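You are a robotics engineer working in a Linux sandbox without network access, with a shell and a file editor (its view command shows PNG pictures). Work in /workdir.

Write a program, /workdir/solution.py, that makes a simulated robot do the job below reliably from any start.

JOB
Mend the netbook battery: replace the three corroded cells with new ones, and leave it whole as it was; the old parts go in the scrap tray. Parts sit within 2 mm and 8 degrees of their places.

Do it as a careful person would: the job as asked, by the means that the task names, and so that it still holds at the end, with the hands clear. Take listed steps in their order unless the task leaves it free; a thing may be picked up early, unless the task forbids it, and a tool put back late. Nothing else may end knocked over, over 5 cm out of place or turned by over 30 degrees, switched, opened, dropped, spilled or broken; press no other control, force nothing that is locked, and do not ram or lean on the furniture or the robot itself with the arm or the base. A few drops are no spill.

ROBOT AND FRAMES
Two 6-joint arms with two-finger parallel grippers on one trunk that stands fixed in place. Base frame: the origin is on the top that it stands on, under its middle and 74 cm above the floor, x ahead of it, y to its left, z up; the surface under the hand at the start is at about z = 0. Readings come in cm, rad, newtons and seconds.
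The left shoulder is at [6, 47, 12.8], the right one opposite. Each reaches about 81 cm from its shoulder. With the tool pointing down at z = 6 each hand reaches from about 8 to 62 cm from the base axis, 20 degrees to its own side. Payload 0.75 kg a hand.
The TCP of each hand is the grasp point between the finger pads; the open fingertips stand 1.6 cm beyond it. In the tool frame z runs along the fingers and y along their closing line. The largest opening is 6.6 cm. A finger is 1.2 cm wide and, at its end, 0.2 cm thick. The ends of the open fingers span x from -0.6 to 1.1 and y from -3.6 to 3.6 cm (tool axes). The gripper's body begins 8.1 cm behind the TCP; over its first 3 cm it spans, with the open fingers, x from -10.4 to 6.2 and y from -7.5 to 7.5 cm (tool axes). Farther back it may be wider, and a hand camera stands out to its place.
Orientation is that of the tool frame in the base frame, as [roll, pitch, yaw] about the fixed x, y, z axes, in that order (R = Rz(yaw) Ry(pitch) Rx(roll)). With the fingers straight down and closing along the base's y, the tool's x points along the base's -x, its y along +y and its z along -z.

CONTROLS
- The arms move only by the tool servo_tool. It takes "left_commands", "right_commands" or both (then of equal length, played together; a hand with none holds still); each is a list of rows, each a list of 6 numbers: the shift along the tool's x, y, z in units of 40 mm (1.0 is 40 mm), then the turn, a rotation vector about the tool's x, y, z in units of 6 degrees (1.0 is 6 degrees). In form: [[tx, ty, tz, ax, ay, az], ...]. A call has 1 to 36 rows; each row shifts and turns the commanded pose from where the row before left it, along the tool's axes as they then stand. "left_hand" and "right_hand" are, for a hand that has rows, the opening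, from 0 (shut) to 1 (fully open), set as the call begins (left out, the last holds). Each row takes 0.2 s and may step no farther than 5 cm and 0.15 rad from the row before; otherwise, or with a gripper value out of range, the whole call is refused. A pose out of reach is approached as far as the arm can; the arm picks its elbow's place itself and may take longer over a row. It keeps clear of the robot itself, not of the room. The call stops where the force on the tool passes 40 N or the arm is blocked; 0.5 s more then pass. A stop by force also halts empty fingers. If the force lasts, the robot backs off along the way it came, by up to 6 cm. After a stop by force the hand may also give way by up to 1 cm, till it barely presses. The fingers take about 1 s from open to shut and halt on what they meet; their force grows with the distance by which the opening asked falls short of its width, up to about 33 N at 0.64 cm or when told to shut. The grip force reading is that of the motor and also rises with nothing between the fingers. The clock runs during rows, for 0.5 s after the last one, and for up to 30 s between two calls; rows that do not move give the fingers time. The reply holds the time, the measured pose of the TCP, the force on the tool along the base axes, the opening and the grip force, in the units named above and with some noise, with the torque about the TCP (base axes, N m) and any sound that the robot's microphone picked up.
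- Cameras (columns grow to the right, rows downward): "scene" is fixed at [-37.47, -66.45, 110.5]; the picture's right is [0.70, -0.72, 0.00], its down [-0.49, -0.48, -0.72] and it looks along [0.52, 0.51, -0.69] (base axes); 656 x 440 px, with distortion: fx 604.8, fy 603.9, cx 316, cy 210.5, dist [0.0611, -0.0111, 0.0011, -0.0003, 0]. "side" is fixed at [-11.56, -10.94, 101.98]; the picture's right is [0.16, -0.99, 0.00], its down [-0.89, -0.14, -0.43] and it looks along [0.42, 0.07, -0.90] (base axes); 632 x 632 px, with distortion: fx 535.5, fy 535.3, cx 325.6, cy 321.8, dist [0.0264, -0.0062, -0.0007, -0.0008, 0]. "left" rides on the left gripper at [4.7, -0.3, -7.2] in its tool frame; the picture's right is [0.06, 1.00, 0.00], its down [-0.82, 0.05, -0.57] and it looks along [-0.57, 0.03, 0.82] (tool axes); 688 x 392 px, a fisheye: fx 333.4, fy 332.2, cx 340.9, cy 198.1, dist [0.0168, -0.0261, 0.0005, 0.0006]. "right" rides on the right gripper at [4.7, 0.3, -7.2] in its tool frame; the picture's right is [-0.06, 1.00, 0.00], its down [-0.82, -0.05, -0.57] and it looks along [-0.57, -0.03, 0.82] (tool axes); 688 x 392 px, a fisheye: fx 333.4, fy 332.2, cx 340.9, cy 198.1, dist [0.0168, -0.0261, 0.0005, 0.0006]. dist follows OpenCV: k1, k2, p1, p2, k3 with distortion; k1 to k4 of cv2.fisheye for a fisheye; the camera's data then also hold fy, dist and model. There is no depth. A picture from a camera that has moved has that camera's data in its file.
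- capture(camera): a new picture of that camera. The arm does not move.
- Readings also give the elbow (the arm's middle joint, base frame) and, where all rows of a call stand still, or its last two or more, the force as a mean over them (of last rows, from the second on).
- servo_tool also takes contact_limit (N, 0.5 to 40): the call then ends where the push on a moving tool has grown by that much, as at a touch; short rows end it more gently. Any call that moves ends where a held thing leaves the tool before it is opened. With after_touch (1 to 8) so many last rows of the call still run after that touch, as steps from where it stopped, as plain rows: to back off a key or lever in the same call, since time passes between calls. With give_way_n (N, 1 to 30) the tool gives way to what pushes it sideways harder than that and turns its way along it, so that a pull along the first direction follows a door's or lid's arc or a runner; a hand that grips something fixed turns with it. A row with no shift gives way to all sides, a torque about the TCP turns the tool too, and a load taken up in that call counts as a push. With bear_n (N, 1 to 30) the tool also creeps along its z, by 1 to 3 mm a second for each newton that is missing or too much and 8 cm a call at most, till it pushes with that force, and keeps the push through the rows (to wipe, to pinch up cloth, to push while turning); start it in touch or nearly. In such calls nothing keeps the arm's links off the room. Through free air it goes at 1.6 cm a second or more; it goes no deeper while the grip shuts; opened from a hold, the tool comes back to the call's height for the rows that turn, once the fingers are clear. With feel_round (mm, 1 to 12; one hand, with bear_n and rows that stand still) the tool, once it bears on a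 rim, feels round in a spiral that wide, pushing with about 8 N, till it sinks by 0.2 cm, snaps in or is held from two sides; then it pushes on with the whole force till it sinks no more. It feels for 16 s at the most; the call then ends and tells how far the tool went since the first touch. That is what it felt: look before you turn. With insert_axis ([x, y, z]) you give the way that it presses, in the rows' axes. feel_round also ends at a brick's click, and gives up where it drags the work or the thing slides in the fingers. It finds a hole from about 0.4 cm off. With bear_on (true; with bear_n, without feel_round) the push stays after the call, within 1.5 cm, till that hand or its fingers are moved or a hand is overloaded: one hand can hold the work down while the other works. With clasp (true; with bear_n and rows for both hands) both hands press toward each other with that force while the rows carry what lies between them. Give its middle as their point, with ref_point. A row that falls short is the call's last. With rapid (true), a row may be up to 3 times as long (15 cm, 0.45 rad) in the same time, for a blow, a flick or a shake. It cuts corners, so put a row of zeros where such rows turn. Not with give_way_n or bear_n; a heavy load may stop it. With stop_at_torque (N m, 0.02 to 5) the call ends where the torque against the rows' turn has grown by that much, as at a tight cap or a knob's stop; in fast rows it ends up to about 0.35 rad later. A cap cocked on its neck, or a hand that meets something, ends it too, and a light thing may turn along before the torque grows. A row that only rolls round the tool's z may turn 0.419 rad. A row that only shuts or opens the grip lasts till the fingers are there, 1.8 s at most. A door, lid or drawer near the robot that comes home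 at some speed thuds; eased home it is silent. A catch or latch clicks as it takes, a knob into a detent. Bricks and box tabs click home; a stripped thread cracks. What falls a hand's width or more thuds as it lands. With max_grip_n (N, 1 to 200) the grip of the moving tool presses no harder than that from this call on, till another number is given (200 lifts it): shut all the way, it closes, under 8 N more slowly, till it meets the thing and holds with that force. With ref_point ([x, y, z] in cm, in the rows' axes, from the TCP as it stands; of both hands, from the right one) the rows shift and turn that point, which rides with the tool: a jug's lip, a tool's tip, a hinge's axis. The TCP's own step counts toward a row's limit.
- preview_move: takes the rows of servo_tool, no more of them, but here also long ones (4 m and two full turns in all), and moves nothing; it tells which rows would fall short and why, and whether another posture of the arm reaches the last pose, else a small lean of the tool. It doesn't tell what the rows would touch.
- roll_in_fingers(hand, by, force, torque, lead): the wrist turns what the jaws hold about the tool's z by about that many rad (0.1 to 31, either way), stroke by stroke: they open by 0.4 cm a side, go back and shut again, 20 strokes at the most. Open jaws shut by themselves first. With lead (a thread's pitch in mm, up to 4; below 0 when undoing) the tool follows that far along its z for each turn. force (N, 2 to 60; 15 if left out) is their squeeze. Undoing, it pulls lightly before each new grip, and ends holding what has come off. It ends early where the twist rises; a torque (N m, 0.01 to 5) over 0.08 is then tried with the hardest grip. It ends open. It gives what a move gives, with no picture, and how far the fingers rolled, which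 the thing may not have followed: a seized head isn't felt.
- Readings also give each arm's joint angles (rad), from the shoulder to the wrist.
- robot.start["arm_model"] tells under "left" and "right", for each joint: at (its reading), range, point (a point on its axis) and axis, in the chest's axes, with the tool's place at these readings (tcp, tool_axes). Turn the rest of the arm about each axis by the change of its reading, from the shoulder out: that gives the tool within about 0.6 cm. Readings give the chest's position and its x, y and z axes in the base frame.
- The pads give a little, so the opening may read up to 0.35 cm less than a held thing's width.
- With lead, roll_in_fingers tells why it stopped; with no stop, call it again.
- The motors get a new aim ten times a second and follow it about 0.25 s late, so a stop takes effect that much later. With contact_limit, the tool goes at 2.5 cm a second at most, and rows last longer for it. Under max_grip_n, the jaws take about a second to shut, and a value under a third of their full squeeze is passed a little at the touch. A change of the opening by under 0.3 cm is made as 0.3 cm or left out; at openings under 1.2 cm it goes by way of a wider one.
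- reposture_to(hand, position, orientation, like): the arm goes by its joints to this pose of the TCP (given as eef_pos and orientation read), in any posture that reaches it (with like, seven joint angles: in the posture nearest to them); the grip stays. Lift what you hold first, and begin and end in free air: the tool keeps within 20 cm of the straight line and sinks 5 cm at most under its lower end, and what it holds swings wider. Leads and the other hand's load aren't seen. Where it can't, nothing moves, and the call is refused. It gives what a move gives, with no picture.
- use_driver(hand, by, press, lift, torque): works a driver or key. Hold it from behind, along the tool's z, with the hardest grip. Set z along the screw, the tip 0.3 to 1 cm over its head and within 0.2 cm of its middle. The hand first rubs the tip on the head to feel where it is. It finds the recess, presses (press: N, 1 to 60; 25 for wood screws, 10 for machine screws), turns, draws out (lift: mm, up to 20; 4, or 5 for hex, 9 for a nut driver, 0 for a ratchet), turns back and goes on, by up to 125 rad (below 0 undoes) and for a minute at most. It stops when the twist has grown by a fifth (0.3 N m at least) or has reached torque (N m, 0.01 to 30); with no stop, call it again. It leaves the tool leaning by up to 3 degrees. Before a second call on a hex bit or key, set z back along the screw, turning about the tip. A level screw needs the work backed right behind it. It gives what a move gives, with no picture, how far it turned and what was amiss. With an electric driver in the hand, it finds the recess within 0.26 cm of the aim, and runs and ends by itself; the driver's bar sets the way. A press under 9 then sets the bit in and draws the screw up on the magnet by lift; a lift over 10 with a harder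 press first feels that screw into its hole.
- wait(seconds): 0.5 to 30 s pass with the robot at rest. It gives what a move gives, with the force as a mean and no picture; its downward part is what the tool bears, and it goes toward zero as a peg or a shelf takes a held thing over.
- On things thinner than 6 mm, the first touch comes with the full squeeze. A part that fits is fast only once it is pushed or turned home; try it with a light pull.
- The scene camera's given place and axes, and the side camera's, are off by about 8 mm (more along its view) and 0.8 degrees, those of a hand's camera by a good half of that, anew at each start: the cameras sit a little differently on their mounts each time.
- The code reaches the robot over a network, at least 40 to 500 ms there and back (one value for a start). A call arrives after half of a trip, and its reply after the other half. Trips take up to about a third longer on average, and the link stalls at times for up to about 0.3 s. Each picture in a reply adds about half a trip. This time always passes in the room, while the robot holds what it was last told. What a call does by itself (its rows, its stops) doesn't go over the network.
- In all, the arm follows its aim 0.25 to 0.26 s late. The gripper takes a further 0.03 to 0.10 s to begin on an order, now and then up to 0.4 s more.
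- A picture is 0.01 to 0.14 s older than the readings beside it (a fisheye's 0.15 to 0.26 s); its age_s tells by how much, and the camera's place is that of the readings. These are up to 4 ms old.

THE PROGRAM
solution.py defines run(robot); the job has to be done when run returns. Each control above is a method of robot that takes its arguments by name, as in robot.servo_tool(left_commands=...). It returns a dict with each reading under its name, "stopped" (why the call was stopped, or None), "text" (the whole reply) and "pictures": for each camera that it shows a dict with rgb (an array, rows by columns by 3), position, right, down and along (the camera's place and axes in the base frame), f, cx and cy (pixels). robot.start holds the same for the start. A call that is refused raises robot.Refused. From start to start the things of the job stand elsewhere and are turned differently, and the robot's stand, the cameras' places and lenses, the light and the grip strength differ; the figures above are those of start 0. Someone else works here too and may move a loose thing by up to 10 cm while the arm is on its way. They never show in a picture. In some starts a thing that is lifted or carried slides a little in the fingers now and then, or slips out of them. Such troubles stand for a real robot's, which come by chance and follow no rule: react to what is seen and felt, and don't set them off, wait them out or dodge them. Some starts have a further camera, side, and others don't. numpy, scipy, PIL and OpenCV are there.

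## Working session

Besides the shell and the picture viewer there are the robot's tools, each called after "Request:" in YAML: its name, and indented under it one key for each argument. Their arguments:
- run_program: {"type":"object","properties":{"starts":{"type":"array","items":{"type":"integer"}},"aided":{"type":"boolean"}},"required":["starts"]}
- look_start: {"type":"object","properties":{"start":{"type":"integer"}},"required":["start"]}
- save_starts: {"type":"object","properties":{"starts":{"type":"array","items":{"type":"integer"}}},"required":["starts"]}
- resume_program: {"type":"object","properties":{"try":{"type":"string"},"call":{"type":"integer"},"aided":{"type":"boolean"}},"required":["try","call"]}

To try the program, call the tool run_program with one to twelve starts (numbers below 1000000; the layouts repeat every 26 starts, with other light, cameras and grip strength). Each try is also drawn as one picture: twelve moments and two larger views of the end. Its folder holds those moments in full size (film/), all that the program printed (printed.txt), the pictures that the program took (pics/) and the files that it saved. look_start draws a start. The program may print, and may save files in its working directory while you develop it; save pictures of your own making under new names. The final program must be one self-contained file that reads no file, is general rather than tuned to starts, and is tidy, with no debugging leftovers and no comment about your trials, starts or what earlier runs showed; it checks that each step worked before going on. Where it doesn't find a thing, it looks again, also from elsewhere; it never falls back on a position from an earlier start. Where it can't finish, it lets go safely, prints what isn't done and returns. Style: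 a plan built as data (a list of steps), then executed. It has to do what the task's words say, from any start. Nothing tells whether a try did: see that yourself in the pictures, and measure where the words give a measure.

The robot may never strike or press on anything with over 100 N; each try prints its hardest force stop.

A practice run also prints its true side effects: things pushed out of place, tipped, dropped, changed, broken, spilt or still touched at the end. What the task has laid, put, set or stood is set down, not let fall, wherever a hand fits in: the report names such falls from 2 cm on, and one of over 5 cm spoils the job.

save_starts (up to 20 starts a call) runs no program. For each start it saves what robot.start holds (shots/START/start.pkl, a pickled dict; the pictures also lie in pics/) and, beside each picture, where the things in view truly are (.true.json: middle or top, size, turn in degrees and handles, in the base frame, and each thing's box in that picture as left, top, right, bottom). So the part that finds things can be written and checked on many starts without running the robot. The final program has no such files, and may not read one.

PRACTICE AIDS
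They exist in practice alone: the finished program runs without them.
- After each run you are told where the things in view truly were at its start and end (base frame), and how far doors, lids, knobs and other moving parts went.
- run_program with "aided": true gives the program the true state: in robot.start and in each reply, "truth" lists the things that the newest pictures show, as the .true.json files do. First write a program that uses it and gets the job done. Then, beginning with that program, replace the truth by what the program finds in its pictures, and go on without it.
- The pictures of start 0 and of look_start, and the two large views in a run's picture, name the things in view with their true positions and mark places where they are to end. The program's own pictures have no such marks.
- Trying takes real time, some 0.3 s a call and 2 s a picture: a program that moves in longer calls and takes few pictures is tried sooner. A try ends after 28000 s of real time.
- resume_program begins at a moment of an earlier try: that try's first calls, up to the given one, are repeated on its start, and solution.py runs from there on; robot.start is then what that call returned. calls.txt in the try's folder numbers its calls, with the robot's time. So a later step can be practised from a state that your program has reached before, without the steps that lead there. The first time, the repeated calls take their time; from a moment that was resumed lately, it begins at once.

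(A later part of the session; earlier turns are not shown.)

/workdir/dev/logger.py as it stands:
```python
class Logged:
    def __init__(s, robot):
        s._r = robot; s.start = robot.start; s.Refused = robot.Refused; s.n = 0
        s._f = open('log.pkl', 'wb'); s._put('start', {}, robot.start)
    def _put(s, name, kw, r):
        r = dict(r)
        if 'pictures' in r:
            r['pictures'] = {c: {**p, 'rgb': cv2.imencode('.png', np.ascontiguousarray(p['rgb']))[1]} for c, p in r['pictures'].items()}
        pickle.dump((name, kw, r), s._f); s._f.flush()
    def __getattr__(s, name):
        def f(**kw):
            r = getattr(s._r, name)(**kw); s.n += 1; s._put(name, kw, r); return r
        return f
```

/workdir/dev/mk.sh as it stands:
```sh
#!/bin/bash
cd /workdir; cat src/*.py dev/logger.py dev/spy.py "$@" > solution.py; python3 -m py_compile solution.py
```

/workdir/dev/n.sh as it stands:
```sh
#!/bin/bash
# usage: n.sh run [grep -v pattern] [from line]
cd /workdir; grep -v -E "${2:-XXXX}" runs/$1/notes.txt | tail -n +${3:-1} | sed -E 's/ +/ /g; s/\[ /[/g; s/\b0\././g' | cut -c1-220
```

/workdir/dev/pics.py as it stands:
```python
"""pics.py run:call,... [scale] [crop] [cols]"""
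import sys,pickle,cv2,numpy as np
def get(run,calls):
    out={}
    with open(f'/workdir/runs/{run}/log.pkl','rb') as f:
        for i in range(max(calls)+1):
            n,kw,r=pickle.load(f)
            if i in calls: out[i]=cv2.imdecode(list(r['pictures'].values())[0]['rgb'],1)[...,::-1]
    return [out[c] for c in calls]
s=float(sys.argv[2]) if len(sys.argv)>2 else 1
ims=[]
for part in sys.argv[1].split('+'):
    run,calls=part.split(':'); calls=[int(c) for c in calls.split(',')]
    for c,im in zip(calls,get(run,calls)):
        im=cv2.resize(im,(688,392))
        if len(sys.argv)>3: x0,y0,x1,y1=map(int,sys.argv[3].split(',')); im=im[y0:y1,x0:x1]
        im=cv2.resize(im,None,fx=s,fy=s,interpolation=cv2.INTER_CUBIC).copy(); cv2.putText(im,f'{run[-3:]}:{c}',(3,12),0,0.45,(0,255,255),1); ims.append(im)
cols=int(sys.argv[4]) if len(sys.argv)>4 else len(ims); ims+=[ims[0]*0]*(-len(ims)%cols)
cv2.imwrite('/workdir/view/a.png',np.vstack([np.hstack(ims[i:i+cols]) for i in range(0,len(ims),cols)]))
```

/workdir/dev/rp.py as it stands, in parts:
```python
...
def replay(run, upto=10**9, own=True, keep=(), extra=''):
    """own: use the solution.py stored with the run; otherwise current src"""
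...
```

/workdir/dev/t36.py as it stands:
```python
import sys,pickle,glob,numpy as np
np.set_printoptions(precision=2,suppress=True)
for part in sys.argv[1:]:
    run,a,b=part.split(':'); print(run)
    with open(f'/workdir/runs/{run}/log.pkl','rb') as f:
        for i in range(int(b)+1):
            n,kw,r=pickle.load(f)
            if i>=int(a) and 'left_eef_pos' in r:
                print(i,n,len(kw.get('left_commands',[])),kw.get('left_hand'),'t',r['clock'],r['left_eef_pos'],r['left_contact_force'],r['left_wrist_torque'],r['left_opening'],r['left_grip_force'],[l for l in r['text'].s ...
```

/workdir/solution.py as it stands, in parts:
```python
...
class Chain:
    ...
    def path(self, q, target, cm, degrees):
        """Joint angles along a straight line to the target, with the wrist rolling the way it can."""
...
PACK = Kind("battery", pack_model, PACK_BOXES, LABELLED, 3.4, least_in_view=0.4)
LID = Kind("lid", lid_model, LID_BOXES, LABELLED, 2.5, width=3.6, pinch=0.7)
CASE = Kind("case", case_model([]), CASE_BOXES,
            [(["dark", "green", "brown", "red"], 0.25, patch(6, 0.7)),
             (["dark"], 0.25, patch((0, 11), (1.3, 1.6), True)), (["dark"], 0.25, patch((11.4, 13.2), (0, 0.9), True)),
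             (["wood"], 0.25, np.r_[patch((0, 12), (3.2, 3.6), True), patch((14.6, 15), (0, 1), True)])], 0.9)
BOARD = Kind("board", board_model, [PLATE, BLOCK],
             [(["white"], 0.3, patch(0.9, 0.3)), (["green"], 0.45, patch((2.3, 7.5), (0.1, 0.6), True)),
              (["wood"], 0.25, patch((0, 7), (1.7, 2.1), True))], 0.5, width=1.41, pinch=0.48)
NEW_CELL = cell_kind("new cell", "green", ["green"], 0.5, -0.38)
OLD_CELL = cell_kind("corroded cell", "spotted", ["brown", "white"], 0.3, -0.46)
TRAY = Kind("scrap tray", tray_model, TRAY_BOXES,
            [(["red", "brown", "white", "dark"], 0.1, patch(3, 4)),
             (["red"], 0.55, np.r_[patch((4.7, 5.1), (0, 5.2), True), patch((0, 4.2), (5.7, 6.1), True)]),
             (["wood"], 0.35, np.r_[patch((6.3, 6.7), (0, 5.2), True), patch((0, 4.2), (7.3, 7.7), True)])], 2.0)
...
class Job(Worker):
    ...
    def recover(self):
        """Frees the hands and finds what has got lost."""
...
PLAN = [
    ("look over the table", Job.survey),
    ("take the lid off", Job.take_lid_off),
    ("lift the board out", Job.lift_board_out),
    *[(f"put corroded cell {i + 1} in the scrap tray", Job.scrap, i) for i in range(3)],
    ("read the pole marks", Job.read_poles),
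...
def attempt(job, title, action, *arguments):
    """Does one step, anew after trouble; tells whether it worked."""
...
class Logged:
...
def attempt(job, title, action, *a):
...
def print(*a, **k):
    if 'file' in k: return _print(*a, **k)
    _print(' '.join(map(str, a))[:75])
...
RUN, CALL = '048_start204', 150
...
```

Request:
resume_program:
  try: "048_start204"
  call: 150

```text
start 204: the program crashed; ended at 257 s after 0 calls; force stops 0; side effects: none; picture: runs/050_start204/film.png
truly, at the start (base frame, cm): green cell middle [45.6, 36.5, 0.9], turned -81.0 degrees; green cell middle [20.6, 41.4, 0.9], turned -119.0 degrees; green cell middle [39.6, 12.2, 0.9], turned -90.0 degrees; battery lid middle [30.6, 18.0, 2.2], turned -90.0 degrees; scrap tray top [24.6, -7.5, 0.4], turned -114.0 degrees; cell rest middle [32.6, 41.5, 0.7], turned -90.0 degrees; battery case middle [30.6, 18.0, 1.4], turned -90.0 degrees
truly, at the end (base frame, cm): protection board middle [17.6, 17.3, 0.5], turned -90.0 degrees; green cell middle [45.6, 36.5, 0.9], turned -81.0 degrees; green cell middle [20.6, 41.4, 0.9], turned -119.0 degrees; green cell middle [39.6, 12.2, 0.9], turned -90.0 degrees; battery lid middle [23.5, 18.3, 1.3], turned -88.0 degrees; corroded cell middle [30.5, 24.2, 1.2], turned -88.0 degrees; corroded cell middle [30.7, 17.2, 1.6], turned -88.0 degrees; corroded cell middle [21.6, -6.1, 1.3], turned -113.0 degrees; scrap tray top [24.8, -7.3, 0.4], turned -113.0 degrees; battery case middle [30.6, 17.2, 1.4], turned -88.0 degrees; scrap tray middle [24.8, -7.3, 1.2], turned -113.0 degrees; battery leaflet middle [58.0, 9.4, 13.3], turned -81.0 degrees; cell rest middle [32.6, 41.5, 0.7], turned -90.0 degrees
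take the lid off: the lid slipped out of the fingers
Traceback (most recent call last):
  File "solution.py", line 1946, in run
    def run(robot): _run3(Switch(robot))
                    ~~~~~^^^^^^^^^^^^^^^
  File "solution.py", line 1900, in run
    _run(_rob)
    ~~~~^^^^^^
  File "solution.py", line 1815, in run
    if not attempt(job, *step):
           ~~~~~~~^^^^^^^^^^^^
  File "solution.py", line 1933, in attempt
    return _attempt2(job, title, action, *a)
  File "solution.py", line 1894, in attempt
    return _attempt(job, title, act, *a)
  File "solution.py", line 1805, in attempt
    action(job, *arguments)
    ~~~~~~^^^^^^^^^^^^^^^^^
  File "solution.py", line 1891, in act
    try: action(job, *a)
         ~~~~~~^^^^^^^^^
  File "solution.py", line 1577, in take_lid_off
    self.take(lid, lambda: self.long_grip(lid, LID_SEAT, 3.0))
    ~~~~~~~~~^^^^^^^^^^^^^^^^^^^^^^^^^^^^^^^^^^^^^^^^^^^^^^^^^
  File "solution.py", line 1345, in take
    self.lift()
    ~~~~~~~~~^^
  File "solution.py", line 1912, in _spy_lift
    try: _lift(s)
         ~~~~~^^^
  File "solution.py", line 1324, in lift
    self.rise()
    ~~~~~~~~~^^
  File "solution.py", line 1159, in rise
    self.go(next((T for T in options if self.arm.reaches(T, margin=0.02)), target), cm=0.8)
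    ~~~~~~~^^^^^^^^^^^^^^^^^^^^^^^^^^^^^^^^^^^^^^^^^^^^^^^^^^^^^^^^^^^^^^^^^^^^^^^^^^^^^^^^
  File "solution.py", line 1920, in _faulty_go
    _go(s, *a, **k)
    ~~~^^^^^^^^^^^^
  File "solution.py", line 1110, in go
    if not self.arm.move(*targets, **options):
           ~~~~~~~~~~~~~^^^^^^^^^^^^^^^^^^^^^
  File "solution.py", line 680, in move
    whole = self.play(aims + aims[-1:] * rest, **options)
  File "solution.py", line 1844, in new
    r = old(self, *a, **k); after(self, r, *a, **k); return r
  File "solution.py", line 658, in play
    reply = self.robot.servo_tool(**{self.side + "_commands": rows[i:i + 36]}, **options)
  File "solution.py", line 1831, in f
    r = getattr(s._r, name)(**kw); s.n += 1; s._put(name, kw, r); return r
  File "solution.py", line 1942, in f
    s.k += 1; assert s.L[s.k][0] == name, s.k; return s.L[s.k][2]
                     ^^^^^^^^^^^^^^^^^^^
AssertionError: 75
```

```bash
cd /workdir; cat > dev/resume.py <<'EOF'
import sys; sys.path.insert(0, '/workdir/dev')
def run(robot):
    """carries the state of an earlier try (replayed up to CALL, the next call being a capture) over to this build"""
    global _notes, _rob
    from rp import replay
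    job = replay(RUN, CALL)['_job']
    _rob = Logged(robot); _notes = open('notes.txt', 'w')
    kinds = {k.name: k for k in (PACK, LID, CASE, BOARD, NEW_CELL, OLD_CELL, TRAY)}
    job.__class__ = Job; job.table.__class__ = Table
    for a in (job.arm, job.helper):
        a.__class__ = Arm; a.robot = _rob; a.body.__class__ = a.motors.__class__ = Chain
    for t in job.things: t.__class__ = Thing; t.kind = kinds[t.kind.name]
    job.recover()
    for step in PLAN[FIRST:LAST]:
        if not attempt(job, *step): print('FAILED'); return
    print('done')
EOF
dev/mk.sh; (echo; echo "RUN, CALL, FIRST, LAST = '048_start204', 149, 4, 6"; cat dev/resume.py) >> solution.py
```

```text
(no output)
```

Request:
resume_program:
  try: "048_start204"
  call: 149

```text
start 204: the program ran to its end; ended at 361 s after 58 calls; force stops 0; side effects: none; picture: runs/051_start204/film.png
truly, at the start (base frame, cm): green cell middle [45.6, 36.5, 0.9], turned -81.0 degrees; green cell middle [20.6, 41.4, 0.9], turned -119.0 degrees; green cell middle [39.6, 12.2, 0.9], turned -90.0 degrees; battery lid middle [30.6, 18.0, 2.2], turned -90.0 degrees; scrap tray top [24.6, -7.5, 0.4], turned -114.0 degrees; cell rest middle [32.6, 41.5, 0.7], turned -90.0 degrees; battery case middle [30.6, 18.0, 1.4], turned -90.0 degrees
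truly, at the end (base frame, cm): protection board middle [17.6, 17.3, 0.5], turned -90.0 degrees; green cell middle [45.6, 36.5, 0.9], turned -81.0 degrees; green cell middle [20.6, 41.4, 0.9], turned -119.0 degrees; green cell middle [39.6, 12.2, 0.9], turned -90.0 degrees; battery lid middle [23.5, 18.3, 1.3], turned -88.0 degrees; corroded cell middle [25.2, -7.7, 1.3], turned -113.0 degrees; corroded cell middle [27.9, -8.7, 1.3], turned -114.0 degrees; corroded cell middle [21.6, -6.1, 1.3], turned -113.0 degrees; scrap tray top [24.8, -7.3, 0.4], turned -113.0 degrees; scrap tray middle [24.8, -7.3, 1.2], turned -113.0 degrees; battery case middle [30.5, 17.8, 1.4], turned -88.0 degrees; battery leaflet middle [58.0, 9.4, 13.3], turned -81.0 degrees
take the lid off: the lid slipped out of the fingers
lift the board out: the board slipped out of the fingers
put corroded cell 1 in the scrap tray: the corroded cell slipped out of the
put corroded cell 2 in the scrap tray: the corroded cell slipped out of the
log ends
done
```

```bash
cd /workdir; head -32 runs/051_start204/notes.txt | cut -c1-130; dev/mk.sh; (echo; echo "RUN, CALL, FIRST, LAST = '048_start222', 236, 7, 8"; cat dev/resume.py) >> solution.py
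```

```text
[0] RECOVER
[2]   refit scrap tray OK (24.12 -7.57 -0.17 y66.4 p0.0) sh 1.00 iv 1.00 n 160 sd [0.01 0.01 0.03] d [ 0.    0.   -0.17  0.05  0. 
[2]   unseen -0.02
[4]   recognise corroded cell True (30.21 16.87 1.96 y-89.0 p-7.9)
[4] STEP put corroded cell 2 in the scrap tray t 273
[6]   refit corroded cell OK (30.25 16.93 2.06 y-89.0 p-8.4) sh 0.96 iv 1.00 n 101 sd [0.02 0.01 0.09] d [-0.07  0.03  0.09 -0.   
[7]    settle l z 3.45 [-0.02  0.06 -0.07  0.03]
[8]   refit corroded cell OK (30.23 16.91 2.06 y-88.7 p-8.4) sh 0.86 iv 1.00 n 99 sd [0.01 0.01 0.05] d [ 0.02 -0.02 -0.    0.   -
[9]    settle l z 3.24 [-0.07 -0.06  0.01 -0.32]
[11]    grip (2.05,) 2.05
[13]    grip (0,) 1.68
[15]   hold corroded cell w 1.68 sh 1.00 iv 0.71 n 74 sd [0.01 0.01 0.05] d [ 0.03 -0.03 -0.13 -0.   -2.5   0.16]
[15]   hangs? low end 3.38 prior 3.27 sh 0.98 iv 0.25 n 44 sd [0.31 0.03 0.07]
[17]    push l -15.0 tip [30.12 17.48  1.06] [ 4.5 -5.6 14.3]  True
[19]   hold corroded cell w 1.68 sh 0.94 iv 0.70 n 70 sd [0.01 0.01 0.04] d [  0.06  -0.03  -0.05  -0.   -11.12   0.36]
[19]   hangs? low end 0.80 prior 3.43 sh 0.67 iv 0.37 n 49 sd [0.34 0.03 0.13]
[22]   hold corroded cell w 1.68 sh 0.87 iv 0.71 n 67 sd [0.01 0.01 0.03] d [-0.01  0.02 -0.    0.    0.59 -0.3 ]
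[22]   refit scrap tray OK (24.07 -7.54 -0.17 y66.4 p0.0) sh 1.00 iv 0.46 n 73 sd [0.02 0.01 0.03] d [ 0.01  0.07 -0.17 -0.12 -0.0
[25]    settle l z 3.13 [-0.03  0.16 -0.16 -0.18]
[27]   hold corroded cell w 1.68 sh 0.95 iv 0.72 n 73 sd [0.01 0.01 0.04] d [-0.    0.02  0.03  0.    0.06 -0.58]
[27]   lower True (27.27 -8.94 1.13 y-113.6 p0.0) [0.12 0.1  0.33 0.08]
[28]    grip (2.35,) 2.37
[31]   refit scrap tray OK (24.14 -7.60 -0.14 y66.4 p0.0) sh 1.00 iv 1.00 n 160 sd [0.01 0.01 0.03] d [-0.03 -0.1  -0.14  0.04 -0.
[31]   unseen -0.14
[31] STEP put corroded cell 3 in the scrap tray t 317
[33]   refit case OK (30.04 17.43 0.01 y-88.5 p0.0) sh 1.00 iv 1.00 n 202 sd [0.02 0.01 0.05] d [-0.63 -0.19  0.01  0.   -0.07  0.
[35]   refit case OK (30.06 17.42 0.01 y-88.5 p0.0) sh 0.98 iv 1.00 n 200 sd [0.02 0.01 0.04] d [ 0.02  0.02  0.01  0.01 -0.06 -0.
[37]   refit case OK (30.13 17.35 0.12 y-88.5 p0.0) sh 1.00 iv 0.50 n 88 sd [0.04 0.02 0.06] d [ 0.07  0.07  0.12 -0.01  0.07  0. 
[38]    settle l z 2.70 [-0.01 -0.08  0.11 -0.69]
[39]   refit case OK (30.13 17.34 0.14 y-88.5 p0.0) sh 0.95 iv 0.36 n 62 sd [0.03 0.02 0.05] d [ 0.01 -0.    0.02 -0.    0.01  0. 
[41]    settle l z 2.52 [-0.04 -0.04 -0.01 -0.2 ]
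[43]    grip (2.05,) 2.05
```

Request:
resume_program:
  try: "048_start222"
  call: 236

```text
start 222: the program ran to its end; ended at 474 s after 40 calls; force stops 0; side effects: none; picture: runs/052_start222/film.png
truly, at the start (base frame, cm): green cell middle [23.7, 37.1, 0.9], turned -159.0 degrees; green cell middle [46.3, 10.9, 0.9], turned 86.0 degrees; green cell middle [42.5, 25.0, 0.9], turned 42.0 degrees; battery lid middle [35.6, 18.0, 2.2], turned -90.0 degrees; scrap tray top [42.4, -9.4, 0.4], turned -76.0 degrees; battery case middle [35.6, 18.0, 1.4], turned -90.0 degrees; cell rest middle [37.6, 41.5, 0.7], turned -90.0 degrees; scrap tray middle [42.4, -9.4, 1.2], turned -76.0 degrees
truly, at the end (base frame, cm): protection board middle [22.7, 17.8, 0.5], turned -90.0 degrees; green cell middle [23.7, 37.1, 0.9], turned -159.0 degrees; green cell middle [35.2, 10.0, 1.2], turned -90.0 degrees; green cell middle [42.5, 25.0, 0.9], turned 42.0 degrees; battery lid middle [28.9, 18.7, 1.3], turned -91.0 degrees; corroded cell middle [41.9, -8.6, 1.3], turned -76.0 degrees; corroded cell middle [45.6, -7.5, 1.3], turned -75.0 degrees; corroded cell middle [39.9, -10.0, 1.3], turned -74.0 degrees; scrap tray top [42.8, -9.2, 0.4], turned -74.0 degrees; battery case middle [35.3, 17.0, 1.4], turned -90.0 degrees; scrap tray middle [42.8, -9.2, 1.2], turned -74.0 degrees; cell rest middle [37.6, 41.5, 0.7], turned -90.0 degrees; battery leaflet middle [66.3, 20.8, 13.3], turned -90.0 degrees
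take the lid off: the lid slipped out of the fingers
lift the board out: the board slipped out of the fingers
put corroded cell 2 in the scrap tray: the corroded cell slipped out of the
lay new cell 1 in, red end to plus: the new cell slipped out of the fingers
log ends
done
```

```bash
cd /workdir; grep -E "hangs|push|hold|lower|seated" runs/052_start222/notes.txt | cut -c1-130
```

```text
[17]   hold new cell w 1.68 sh 0.89 iv 0.76 n 75 sd [0.01 0.01 0.04] d [-0.01  0.    0.01  0.    1.24  0.23]
[17]   hangs? low end 0.17 prior 3.57 sh 0.37 iv 0.37 n 44 sd [0.25 0.03 0.28]
[19]   hold new cell w 1.68 sh 0.92 iv 0.76 n 76 sd [0.02 0.01 0.04] d [-0.02 -0.   -0.05 -0.    0.61 -0.04]
[22]   hold new cell w 1.68 sh 0.89 iv 0.78 n 77 sd [0.02 0.01 0.04] d [ 0.02 -0.01  0.04  0.   -0.34  0.02]
[36]   hold new cell w 1.68 sh 1.00 iv 0.77 n 80 sd [0.02 0.01 0.05] d [-0.04  0.01 -0.1  -0.    0.97 -0.24]
[36]   lower True (34.05 9.25 1.22 y-92.0 p0.0) [0.09 0.19 0.25 0.22]
[40]   seated [ 0.02  0.05 -0.18  2.37] sh 1.00 iv 1.00 n 104 sd [0.01 0.01 0.07]
```

```bash
cd /workdir; cp -r src dev/src_052; dev/mk.sh; tail -3 solution.py; awk 'length>120' src/*.py; df -h /workdir | tail -1
```

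```text
    try: _lift(s)
    finally: fit_near = real
Worker.lift = _spy_lift
/dev/vda        252G   15G   67G  19% /
```

Request:
run_program:
  starts: [229,230,231,232,233,234,235,236,237,238,239,240]

```text
start 229: the program ran to its end; ended at 615 s after 367 calls; force stops 0; side effects: none; picture: runs/053_start229/film.png
truly, at the start (base frame, cm): green cell middle [10.7, 31.2, 0.9], turned 0.0 degrees; green cell middle [12.9, 20.6, 0.9], turned -161.0 degrees; green cell middle [37.7, 26.2, 0.9], turned 78.0 degrees; battery lid middle [30.6, 18.0, 2.2], turned -90.0 degrees; scrap tray top [33.9, -11.3, 0.4], turned -96.0 degrees; cell rest middle [32.6, 41.5, 0.7], turned -90.0 degrees; battery case middle [30.6, 18.0, 1.4], turned -90.0 degrees; scrap tray middle [33.9, -11.3, 1.2], turned -96.0 degrees; battery leaflet middle [57.0, 14.4, 13.3], turned -92.0 degrees
truly, at the end (base frame, cm): green cell middle [30.7, 24.8, 1.2], turned -90.0 degrees; green cell middle [30.6, 18.0, 1.2], turned -90.0 degrees; green cell middle [30.6, 11.0, 1.2], turned -91.0 degrees; battery lid middle [30.6, 17.9, 2.2], turned -90.0 degrees; corroded cell middle [33.9, -10.8, 1.3], turned -96.0 degrees; corroded cell middle [37.7, -12.0, 1.3], turned -95.0 degrees; corroded cell middle [30.6, -11.3, 1.3], turned -96.0 degrees; scrap tray top [34.0, -11.5, 0.4], turned -96.0 degrees; battery case middle [30.6, 17.9, 1.4], turned -90.0 degrees; cell rest middle [32.6, 41.5, 0.7], turned -90.0 degrees; scrap tray middle [34.0, -11.5, 1.2], turned -96.0 degrees; battery leaflet middle [57.0, 14.4, 13.3], turned -92.0 degrees
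lay new cell 1 in, red end to plus: the new cell slipped out of the fingers
lay new cell 1 in, red end to plus: the new cell slipped out of the fingers
The battery is mended.

start 230: the program ran to its end; ended at 515 s after 356 calls; force stops 0; side effects: none; picture: runs/053_start230/film.png
truly, at the start (base frame, cm): green cell middle [45.6, 36.5, 0.9], turned -81.0 degrees; green cell middle [20.6, 41.4, 0.9], turned -119.0 degrees; green cell middle [39.6, 12.2, 0.9], turned -90.0 degrees; battery lid middle [30.6, 18.0, 2.2], turned -90.0 degrees; scrap tray top [24.6, -7.5, 0.4], turned -114.0 degrees; cell rest middle [32.6, 41.5, 0.7], turned -90.0 degrees; battery case middle [30.6, 18.0, 1.4], turned -90.0 degrees
truly, at the end (base frame, cm): green cell middle [30.8, 17.8, 1.2], turned -89.0 degrees; green cell middle [30.6, 24.7, 1.1], turned -89.0 degrees; green cell middle [30.8, 10.9, 1.2], turned -89.0 degrees; battery lid middle [30.7, 17.8, 2.2], turned -89.0 degrees; corroded cell middle [24.9, -7.5, 1.3], turned -112.0 degrees; corroded cell middle [28.0, -8.7, 1.3], turned -113.0 degrees; corroded cell middle [22.4, -6.3, 1.3], turned -114.0 degrees; scrap tray top [25.0, -7.5, 0.4], turned -113.0 degrees; cell rest middle [32.6, 41.5, 0.7], turned -90.0 degrees; battery case middle [30.7, 17.8, 1.4], turned -89.0 degrees; scrap tray middle [25.0, -7.5, 1.2], turned -113.0 degrees; battery leaflet middle [58.0, 9.4, 13.3], turned -81.0 degrees
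put the lid on: the lid slipped out of the fingers
The battery is mended.

start 231: the program ran to its end; ended at 571 s after 354 calls; force stops 0; side effects: none; picture: runs/053_start231/film.png
truly, at the start (base frame, cm): green cell middle [48.9, 52.4, 0.9], turned -119.0 degrees; green cell middle [43.7, 19.2, 0.9], turned 159.0 degrees; green cell middle [27.6, 11.2, 0.9], turned 9.0 degrees; battery lid middle [35.6, 18.0, 2.2], turned -90.0 degrees; scrap tray top [39.2, -8.7, 0.4], turned -129.0 degrees; cell rest middle [37.6, 41.5, 0.7], turned -90.0 degrees; battery case middle [35.6, 18.0, 1.4], turned -90.0 degrees; battery leaflet middle [61.8, 23.7, 13.3], turned -83.0 degrees; scrap tray middle [39.2, -8.7, 1.2], turned -129.0 degrees
truly, at the end (base frame, cm): green cell middle [35.0, 25.6, 1.2], turned -87.0 degrees; green cell middle [35.3, 18.6, 1.2], turned -87.0 degrees; green cell middle [35.8, 11.7, 1.2], turned -87.0 degrees; battery lid middle [35.4, 18.6, 2.2], turned -87.0 degrees; corroded cell middle [43.4, -11.2, 1.3], turned -120.0 degrees; corroded cell middle [38.7, -8.4, 1.3], turned -129.0 degrees; corroded cell middle [37.0, -6.6, 1.3], turned -118.0 degrees; scrap tray top [39.2, -8.7, 0.4], turned -129.0 degrees; battery case middle [35.4, 18.6, 1.4], turned -87.0 degrees; cell rest middle [37.6, 41.5, 0.7], turned -90.0 degrees; scrap tray middle [39.2, -8.7, 1.2], turned -129.0 degrees; battery leaflet middle [61.8, 23.7, 13.3], turned -83.0 degrees
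The battery is mended.

start 232: the program ran to its end; ended at 524 s after 365 calls; force stops 0; side effects: none; picture: runs/053_start232/film.png
truly, at the start (base frame, cm): green cell middle [38.3, 26.4, 0.9], turned -163.0 degrees; green cell middle [15.1, 23.7, 0.9], turned -20.0 degrees; green cell middle [39.9, 15.3, 0.9], turned 143.0 degrees; battery lid middle [30.6, 18.0, 2.2], turned -90.0 degrees; scrap tray top [34.4, -10.7, 0.4], turned -67.0 degrees; scrap tray middle [34.4, -10.7, 1.2], turned -67.0 degrees; battery case middle [30.6, 18.0, 1.4], turned -90.0 degrees; cell rest middle [32.6, 41.5, 0.7], turned -90.0 degrees; battery leaflet middle [58.1, 30.8, 13.3], turned -81.0 degrees
truly, at the end (base frame, cm): green cell middle [30.6, 17.8, 1.2], turned -88.0 degrees; green cell middle [30.3, 24.7, 1.2], turned -88.0 degrees; green cell middle [30.7, 10.9, 1.1], turned -88.0 degrees; battery lid middle [30.6, 17.8, 2.2], turned -88.0 degrees; corroded cell middle [35.1, -10.8, 1.3], turned -67.0 degrees; corroded cell middle [31.1, -12.0, 1.3], turned -77.0 degrees; corroded cell middle [37.8, -9.7, 1.3], turned -67.0 degrees; scrap tray top [34.5, -10.8, 0.4], turned -67.0 degrees; battery case middle [30.6, 17.8, 1.4], turned -88.0 degrees; cell rest middle [32.6, 41.5, 0.7], turned -90.0 degrees; scrap tray middle [34.5, -10.8, 1.2], turned -67.0 degrees; battery leaflet middle [58.1, 30.8, 13.3], turned -81.0 degrees
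The battery is mended.

start 233: the program ran to its end; ended at 532 s after 351 calls; force stops 0; side effects: none; picture: runs/053_start233/film.png
truly, at the start (base frame, cm): green cell middle [14.2, 33.2, 0.9], turned 59.0 degrees; green cell middle [39.2, 19.0, 0.9], turned -114.0 degrees; green cell middle [39.4, 31.7, 0.9], turned 1.0 degrees; battery lid middle [30.6, 18.0, 2.2], turned -90.0 degrees; scrap tray top [35.4, -11.0, 0.4], turned -130.0 degrees; cell rest middle [32.6, 41.5, 0.7], turned -90.0 degrees; battery leaflet middle [56.4, 21.1, 13.3], turned -87.0 degrees; battery case middle [30.6, 18.0, 1.4], turned -90.0 degrees; scrap tray middle [35.4, -11.0, 1.2], turned -130.0 degrees
truly, at the end (base frame, cm): green cell middle [30.6, 25.1, 1.2], turned -90.0 degrees; green cell middle [30.5, 11.3, 1.2], turned -90.0 degrees; green cell middle [30.6, 18.2, 1.2], turned -90.0 degrees; battery lid middle [30.6, 18.2, 2.2], turned -90.0 degrees; corroded cell middle [38.5, -14.9, 1.3], turned -136.0 degrees; corroded cell middle [35.9, -11.6, 1.3], turned -129.0 degrees; corroded cell middle [32.6, -9.6, 1.3], turned -119.0 degrees; scrap tray top [35.4, -10.9, 0.4], turned -130.0 degrees; battery case middle [30.6, 18.2, 1.4], turned -90.0 degrees; cell rest middle [32.6, 41.5, 0.7], turned -90.0 degrees; scrap tray middle [35.4, -10.9, 1.2], turned -130.0 degrees; battery leaflet middle [56.4, 21.1, 13.3], turned -87.0 degrees
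The battery is mended.

start 234: the program ran to its end; ended at 476 s after 335 calls; force stops 0; side effects: none; picture: runs/053_start234/film.png
truly, at the start (base frame, cm): green cell middle [36.2, 26.8, 0.9], turned 53.0 degrees; green cell middle [17.1, 20.0, 0.9], turned -59.0 degrees; green cell middle [17.7, 31.1, 0.9], turned -153.0 degrees; battery lid middle [25.6, 18.0, 2.2], turned -90.0 degrees; scrap tray top [25.5, -5.8, 0.4], turned -118.0 degrees; scrap tray middle [25.5, -5.8, 1.2], turned -118.0 degrees; battery case middle [25.6, 18.0, 1.4], turned -90.0 degrees; cell rest middle [27.6, 41.5, 0.7], turned -90.0 degrees; battery leaflet middle [56.0, 8.8, 13.3], turned -94.0 degrees
truly, at the end (base frame, cm): green cell middle [25.7, 17.7, 1.2], turned -90.0 degrees; green cell middle [25.8, 10.8, 1.2], turned -89.0 degrees; green cell middle [25.6, 24.6, 1.2], turned -90.0 degrees; battery lid middle [25.7, 17.7, 2.2], turned -90.0 degrees; corroded cell middle [25.8, -6.0, 1.3], turned -119.0 degrees; corroded cell middle [28.2, -7.2, 1.3], turned -118.0 degrees; corroded cell middle [23.1, -4.6, 1.3], turned -118.0 degrees; scrap tray top [25.5, -5.8, 0.4], turned -118.0 degrees; battery case middle [25.7, 17.7, 1.4], turned -90.0 degrees; cell rest middle [27.6, 41.5, 0.7], turned -90.0 degrees; scrap tray middle [25.5, -5.8, 1.2], turned -118.0 degrees; battery leaflet middle [56.0, 8.8, 13.3], turned -94.0 degrees
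The battery is mended.

start 235: the program ran to its end; ended at 643 s after 354 calls; force stops 0; side effects: none; picture: runs/053_start235/film.png
truly, at the start (base frame, cm): green cell middle [25.7, 35.4, 0.9], turned -139.0 degrees; green cell middle [27.4, 20.0, 0.9], turned 59.0 degrees; green cell middle [11.5, 28.5, 0.9], turned 61.0 degrees; battery lid middle [20.6, 18.0, 2.2], turned -90.0 degrees; scrap tray top [23.5, -10.0, 0.4], turned -59.0 degrees; cell rest middle [25.4, 43.0, 0.7], turned -82.0 degrees; battery leaflet middle [49.1, 15.0, 13.3], turned -95.0 degrees; battery case middle [20.6, 18.0, 1.4], turned -90.0 degrees; scrap tray middle [23.5, -10.0, 1.2], turned -59.0 degrees
truly, at the end (base frame, cm): green cell middle [20.7, 25.0, 1.2], turned -89.0 degrees; green cell middle [20.9, 11.2, 1.2], turned -89.0 degrees; green cell middle [20.7, 18.1, 1.2], turned -89.0 degrees; battery lid middle [20.8, 18.1, 2.2], turned -89.0 degrees; corroded cell middle [22.6, -9.9, 1.3], turned 121.0 degrees; corroded cell middle [26.8, -8.2, 1.3], turned -58.0 degrees; corroded cell middle [20.5, -11.9, 1.3], turned -60.0 degrees; scrap tray top [23.5, -10.0, 0.4], turned -59.0 degrees; cell rest middle [25.4, 43.0, 0.7], turned -82.0 degrees; battery case middle [20.8, 18.1, 1.4], turned -89.0 degrees; battery leaflet middle [49.1, 15.0, 13.3], turned -95.0 degrees; scrap tray middle [23.5, -10.0, 1.2], turned -59.0 degrees
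The battery is mended.

start 236: the program ran to its end; ended at 615 s after 348 calls; force stops 0; side effects: none; picture: runs/053_start236/film.png
truly, at the start (base frame, cm): green cell middle [37.5, 20.9, 0.9], turned -126.0 degrees; green cell middle [18.3, 18.5, 0.9], turned -30.0 degrees; green cell middle [22.1, 26.7, 0.9], turned 52.0 degrees; battery lid middle [30.6, 18.0, 2.2], turned -90.0 degrees; scrap tray top [21.7, -6.1, 0.4], turned -67.0 degrees; cell rest middle [32.6, 41.5, 0.7], turned -90.0 degrees; battery case middle [30.6, 18.0, 1.4], turned -90.0 degrees; battery leaflet middle [53.7, 9.4, 13.3], turned -95.0 degrees
truly, at the end (base frame, cm): green cell middle [30.6, 11.0, 1.2], turned -90.0 degrees; green cell middle [30.5, 24.8, 1.2], turned -90.0 degrees; green cell middle [30.5, 17.9, 1.2], turned -90.0 degrees; battery lid middle [30.6, 17.9, 2.2], turned -90.0 degrees; corroded cell middle [21.9, -6.2, 1.3], turned -66.0 degrees; corroded cell middle [24.8, -5.0, 1.3], turned -67.0 degrees; corroded cell middle [18.9, -7.6, 1.3], turned -67.0 degrees; scrap tray top [21.7, -6.1, 0.4], turned -67.0 degrees; cell rest middle [32.6, 41.5, 0.7], turned -90.0 degrees; battery case middle [30.6, 17.9, 1.4], turned -90.0 degrees; scrap tray middle [21.7, -6.1, 1.2], turned -67.0 degrees; battery leaflet middle [53.7, 9.4, 13.3], turned -95.0 degrees
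The battery is mended.

start 237: the program ran to its end; ended at 498 s after 346 calls; force stops 0; side effects: none; picture: runs/053_start237/film.png
truly, at the start (base frame, cm): green cell middle [46.9, 29.2, 0.9], turned -38.0 degrees; green cell middle [41.7, 18.3, 0.9], turned 72.0 degrees; green cell middle [45.9, 39.7, 0.9], turned -109.0 degrees; battery lid middle [35.6, 23.0, 2.2], turned -90.0 degrees; scrap tray top [28.4, -4.4, 0.4], turned -110.0 degrees; cell rest middle [37.6, 46.5, 0.7], turned -90.0 degrees; battery case middle [35.6, 23.0, 1.4], turned -90.0 degrees; battery leaflet middle [63.6, 22.0, 13.3], turned -83.0 degrees
truly, at the end (base frame, cm): green cell middle [35.4, 22.4, 1.2], turned -89.0 degrees; green cell middle [35.4, 15.5, 1.2], turned -89.0 degrees; green cell middle [35.3, 29.3, 1.2], turned -89.0 degrees; battery lid middle [35.3, 22.4, 2.2], turned -89.0 degrees; corroded cell middle [28.8, -4.5, 1.3], turned -110.0 degrees; corroded cell middle [31.3, -5.6, 1.3], turned -110.0 degrees; corroded cell middle [25.1, -3.3, 1.3], turned -110.0 degrees; scrap tray top [28.4, -4.4, 0.4], turned -110.0 degrees; battery case middle [35.3, 22.4, 1.4], turned -89.0 degrees; cell rest middle [37.6, 46.5, 0.7], turned -90.0 degrees; scrap tray middle [28.4, -4.4, 1.2], turned -110.0 degrees; battery leaflet middle [63.6, 22.0, 13.3], turned -83.0 degrees
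The battery is mended.

start 238: the program ran to its end; ended at 572 s after 334 calls; force stops 0; side effects: none; picture: runs/053_start238/film.png
truly, at the start (base frame, cm): green cell middle [45.8, 49.3, 0.9], turned -174.0 degrees; green cell middle [40.0, 17.9, 0.9], turned -104.0 degrees; green cell middle [23.1, 29.2, 0.9], turned -69.0 degrees; battery lid middle [30.6, 18.0, 2.2], turned -90.0 degrees; scrap tray top [29.9, -6.2, 0.4], turned -67.0 degrees; cell rest middle [32.6, 41.5, 0.7], turned -90.0 degrees; battery case middle [30.6, 18.0, 1.4], turned -90.0 degrees; battery leaflet middle [57.9, 13.1, 13.3], turned -94.0 degrees
truly, at the end (base frame, cm): green cell middle [30.9, 24.5, 1.2], turned -89.0 degrees; green cell middle [30.9, 10.7, 1.2], turned -90.0 degrees; green cell middle [30.9, 17.6, 1.2], turned -90.0 degrees; battery lid middle [30.9, 17.6, 2.2], turned -90.0 degrees; corroded cell middle [29.2, -6.5, 1.3], turned -76.0 degrees; corroded cell middle [32.6, -5.1, 1.3], turned -67.0 degrees; corroded cell middle [26.5, -7.3, 1.3], turned -77.0 degrees; scrap tray top [29.9, -6.2, 0.4], turned -67.0 degrees; battery case middle [30.9, 17.6, 1.4], turned -90.0 degrees; cell rest middle [32.6, 41.5, 0.7], turned -90.0 degrees; scrap tray middle [29.9, -6.2, 1.2], turned -67.0 degrees; battery leaflet middle [57.9, 13.1, 13.3], turned -94.0 degrees
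The battery is mended.

start 239: the program ran to its end; ended at 536 s after 358 calls; force stops 0; side effects: none; picture: runs/053_start239/film.png
truly, at the start (base frame, cm): green cell middle [37.9, 22.6, 0.9], turned -83.0 degrees; green cell middle [24.4, 5.8, 0.9], turned 118.0 degrees; green cell middle [10.1, 23.6, 0.9], turned 30.0 degrees; battery lid middle [30.6, 18.0, 2.2], turned -90.0 degrees; scrap tray top [29.7, -7.5, 0.4], turned -59.0 degrees; scrap tray middle [29.7, -7.5, 1.2], turned -59.0 degrees; battery case middle [30.6, 18.0, 1.4], turned -90.0 degrees; cell rest middle [32.6, 41.5, 0.7], turned -90.0 degrees; battery leaflet middle [59.8, 8.8, 13.3], turned -89.0 degrees
truly, at the end (base frame, cm): green cell middle [30.4, 17.9, 1.2], turned -90.0 degrees; green cell middle [30.4, 11.0, 1.2], turned -90.0 degrees; green cell middle [30.4, 24.8, 1.2], turned -90.0 degrees; battery lid middle [30.4, 17.9, 2.2], turned -90.0 degrees; corroded cell middle [30.2, -7.3, 1.3], turned -59.0 degrees; corroded cell middle [33.2, -5.8, 1.3], turned -58.0 degrees; corroded cell middle [26.8, -9.6, 1.3], turned -59.0 degrees; scrap tray top [29.8, -7.5, 0.4], turned -59.0 degrees; battery case middle [30.4, 17.9, 1.4], turned -90.0 degrees; cell rest middle [32.6, 41.5, 0.7], turned -90.0 degrees; scrap tray middle [29.8, -7.5, 1.2], turned -59.0 degrees; battery leaflet middle [59.8, 8.8, 13.3], turned -89.0 degrees
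The battery is mended.

start 240: the program ran to its end; ended at 333 s after 225 calls; force stops 0; side effects: none; picture: runs/053_start240/film.png
truly, at the start (base frame, cm): green cell middle [38.3, 28.7, 0.9], turned 94.0 degrees; green cell middle [19.1, 25.5, 0.9], turned -96.0 degrees; green cell middle [9.6, 32.4, 0.9], turned -112.0 degrees; battery lid middle [30.6, 18.0, 2.2], turned -90.0 degrees; scrap tray top [19.0, 3.5, 0.4], turned -96.0 degrees; scrap tray middle [19.0, 3.5, 1.2], turned -96.0 degrees; cell rest middle [32.6, 41.5, 0.7], turned -90.0 degrees; battery case middle [30.6, 18.0, 1.4], turned -90.0 degrees; battery leaflet middle [53.1, 6.0, 13.3], turned -85.0 degrees
truly, at the end (base frame, cm): protection board middle [24.5, 20.9, 0.5], turned -89.0 degrees; green cell middle [38.3, 28.7, 0.9], turned 94.0 degrees; green cell middle [27.5, 9.1, 0.9], turned -90.0 degrees; green cell middle [9.6, 32.4, 0.9], turned -112.0 degrees; battery lid middle [9.4, 16.3, 1.3], turned -109.0 degrees; corroded cell middle [19.3, 3.5, 1.3], turned 84.0 degrees; corroded cell middle [22.3, 3.0, 1.3], turned 84.0 degrees; corroded cell middle [15.3, 3.8, 1.3], turned 84.0 degrees; scrap tray top [19.0, 3.5, 0.4], turned -96.0 degrees; battery case middle [30.8, 17.5, 1.4], turned -89.0 degrees; cell rest middle [32.6, 41.5, 0.7], turned -90.0 degrees; scrap tray middle [19.0, 3.5, 1.2], turned -96.0 degrees; battery leaflet middle [53.1, 6.0, 13.3], turned -85.0 degrees
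lay new cell 1 in, red end to plus: the new cell slipped out of the fingers
lay new cell 1 in, red end to plus: the fingers do not get down beside the 
lay new cell 1 in, red end to plus: the fingers do not get down beside the 
lay new cell 1 in, red end to plus: the fingers do not get down beside the 
Not done: lay new cell 1 in, red end to plus; lay new cell 2 in, red end to
```

```bash
cd /workdir; dev/n.sh 053_start240 | sed -n '/STEP lay new cell 1/,$p' | cut -c1-140 | head -48
```

```text
[168] STEP lay new cell 1 in, red end to plus t 260
[170] refit case OK (32.00 19.34 .02 y-87.5 p0.0) sh .99 iv .90 n 264 sd [.02 .01 .04] d [.02 .04 .02 -.01 -.08 .04]
[172] refit new cell OK (20.49 26.54 .87 y-93.7 p0.0) sh 1.00 iv 1.00 n 104 sd [.02 .01 .05] d [.07 .06 -.03 . -.06 -.24]
[174] settle l z 2.27 [.07 .06 -.07 .12]
[175] refit new cell OK (20.49 26.51 .89 y-93.7 p0.0) sh .89 iv 1.00 n 100 sd [.01 .01 .03] d [.03 -. .03 -. -.05 -.02]
[176] settle l z 2.09 [-.06 -.02 .06 .26]
[178] grip (0,) 1.68
[180] hold new cell w 1.68 sh .89 iv .76 n 75 sd [.01 .01 .03] d [.08 -.01 .11 -. -1.3 .09]
[181] STOP left stopped in row 10 (left hand): the held thing left the tool; the commanded pose is now the measured one []
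[181] TROUBLE the new cell slipped out of the fingers ['fit_cell:1697', 'seat:1404', 'watch:1256', 'travel:1146', 'go:1111', 'check_hold:108
[181] RECOVER
[182] grip (.37,) .4
[185] recognise new cell True (29.45 10.43 .83 y-88.2 p0.0)
[185] STEP lay new cell 1 in, red end to plus t 282
[187] refit case OK (32.12 19.33 .02 y-87.0 p0.0) sh .95 iv .90 n 256 sd [.02 .01 .04] d [.02 .11 .02 -.01 -.05 .56]
[189] refit new cell OK (29.40 10.35 .82 y-88.4 p0.0) sh 1.00 iv 1.00 n 104 sd [.01 .01 .05] d [.08 -.05 -.08 . -.02 -.16]
[191] settle l z 2.92 [-.02 -.04 .03 -.12]
[195] refit new cell OK (29.44 10.37 .86 y-88.4 p0.0) sh 1.00 iv 1.00 n 104 sd [.01 .01 .05] d [-.02 .04 -.04 . -.02 -.04]
[196] settle l z 2.26 [.05 .12 -.07 -.18]
[197] refit new cell OK (29.43 10.36 .87 y-88.3 p0.0) sh 1.00 iv 1.00 n 104 sd [.01 .01 .03] d [.01 -.01 .01 . -.01 .15]
[198] settle l z 2.07 [.06 .03 -.06 -. ]
[200] push l -2.5 tip [29.61 10.12 1.02] [-3.2 2.8 11.3] True
[200] TROUBLE the fingers do not get down beside the new cell ['fit_cell:1696', 'take:1343', 'close_on:1304']
[200] RECOVER
[201] STEP lay new cell 1 in, red end to plus t 303
[203] refit case OK (32.21 19.19 .05 y-87.0 p0.0) sh .96 iv .94 n 260 sd [.02 .01 .04] d [.14 .09 .05 -.03 -.1 -.04]
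[205] refit new cell OK (29.41 10.37 .88 y-88.3 p0.0) sh 1.00 iv 1.00 n 104 sd [.01 .01 .05] d [-.01 -.02 -.02 . -.01 -.08]
[207] settle l z 2.28 [-.01 . -.02 -.19]
[208] refit new cell OK (29.39 10.34 .86 y-88.3 p0.0) sh 1.00 iv 1.00 n 104 sd [.01 .01 .03] d [.03 -.02 -.02 . -.02 .05]
[209] settle l z 2.06 [-.05 -.04 -.06 -.15]
[211] push l -2.5 tip [29.56 10.03 1.01] [-2.1 2.3 11.6] True
[211] TROUBLE the fingers do not get down beside the new cell ['fit_cell:1696', 'take:1343', 'close_on:1304']
[211] RECOVER
[212] STEP lay new cell 1 in, red end to plus t 316
[214] refit case OK (32.32 18.96 .03 y-87.0 p0.0) sh .95 iv .93 n 257 sd [.02 .01 .04] d [.24 .1 .03 -.04 -.09 . ]
[216] refit new cell OK (29.44 10.35 .84 y-88.3 p0.0) sh 1.00 iv 1.00 n 104 sd [.01 .01 .04] d [-. .05 -.06 . -.02 . ]
[218] settle l z 2.24 [.02 -.02 .06 -.02]
[219] refit new cell OK (29.42 10.34 .85 y-88.2 p0.0) sh 1.00 iv 1.00 n 104 sd [.01 .01 .03] d [.01 -.03 .01 -. -. .06]
[220] settle l z 2.05 [-.07 . -.13 -.5 ]
[222] push l -2.5 tip [29.64 10.1 1.02] [2.7 -1.7 14.8] True
[222] TROUBLE the fingers do not get down beside the new cell ['fit_cell:1696', 'take:1343', 'close_on:1304']
[222] STEP let go t 327
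```

```bash
cd /workdir; python3 dev/pics.py 053_start240:189,195,197,208 1.0 100,0,588,392 4; python3 dev/t36.py 053_start240:189:201 | cut -c1-160
```

```text
053_start240
190 servo_tool 6 0.0 t 287.2 [26.69, 10.74, 4.98] [1.2, -1.1, 5.3] [0.23, 0.15, -0.19] 0.0 24.0 []
191 servo_tool 3 0.0 t 288.4 [26.72, 10.84, 4.78] [-6.8, 8.4, 0.2] [-0.21, -0.15, 0.12] 0.0 23.6 []
192 servo_tool 13 None t 291.6 [25.25, 10.85, 3.26] [2.0, -4.0, -4.8] [-0.17, -0.18, 0.11] 0.0 23.6 []
193 servo_tool 8 None t 293.9 [25.06, 10.95, 7.74] [0.2, -0.9, -8.2] [-0.25, -0.16, 0.13] 0.0 24.0 []
194 servo_tool 3 0.7272727272727273 t 295.1 [27.79, 10.76, 7.96] [-6.6, 7.5, -0.6] [-0.07, -0.28, 0.02] 4.8 0.0 []
196 servo_tool 6 0.3787878787878788 t 297.0 [27.93, 10.68, 4.25] [1.3, -2.5, 5.6] [0.25, 0.12, -0.16] 2.5 0.0 []
198 servo_tool 3 None t 298.3 [27.92, 10.76, 4.05] [0.4, -1.2, 4.7] [0.18, 0.05, -0.13] 2.5 0.1 []
199 servo_tool 5 None t 299.9 [28.21, 10.6, 2.93] [-1.8, 1.2, 11.3] [0.22, -0.07, -0.17] 2.49 0.2 []
200 servo_tool 3 None t 301.0 [28.22, 10.59, 2.91] [-3.2, 2.8, 11.3] [-0.17, -0.32, 0.11] 2.49 0.0 []
201 servo_tool 9 None t 303.4 [27.94, 10.56, 7.83] [0.4, 0.3, -7.7] [-0.22, -0.14, 0.13] 2.5 0.1 []
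```

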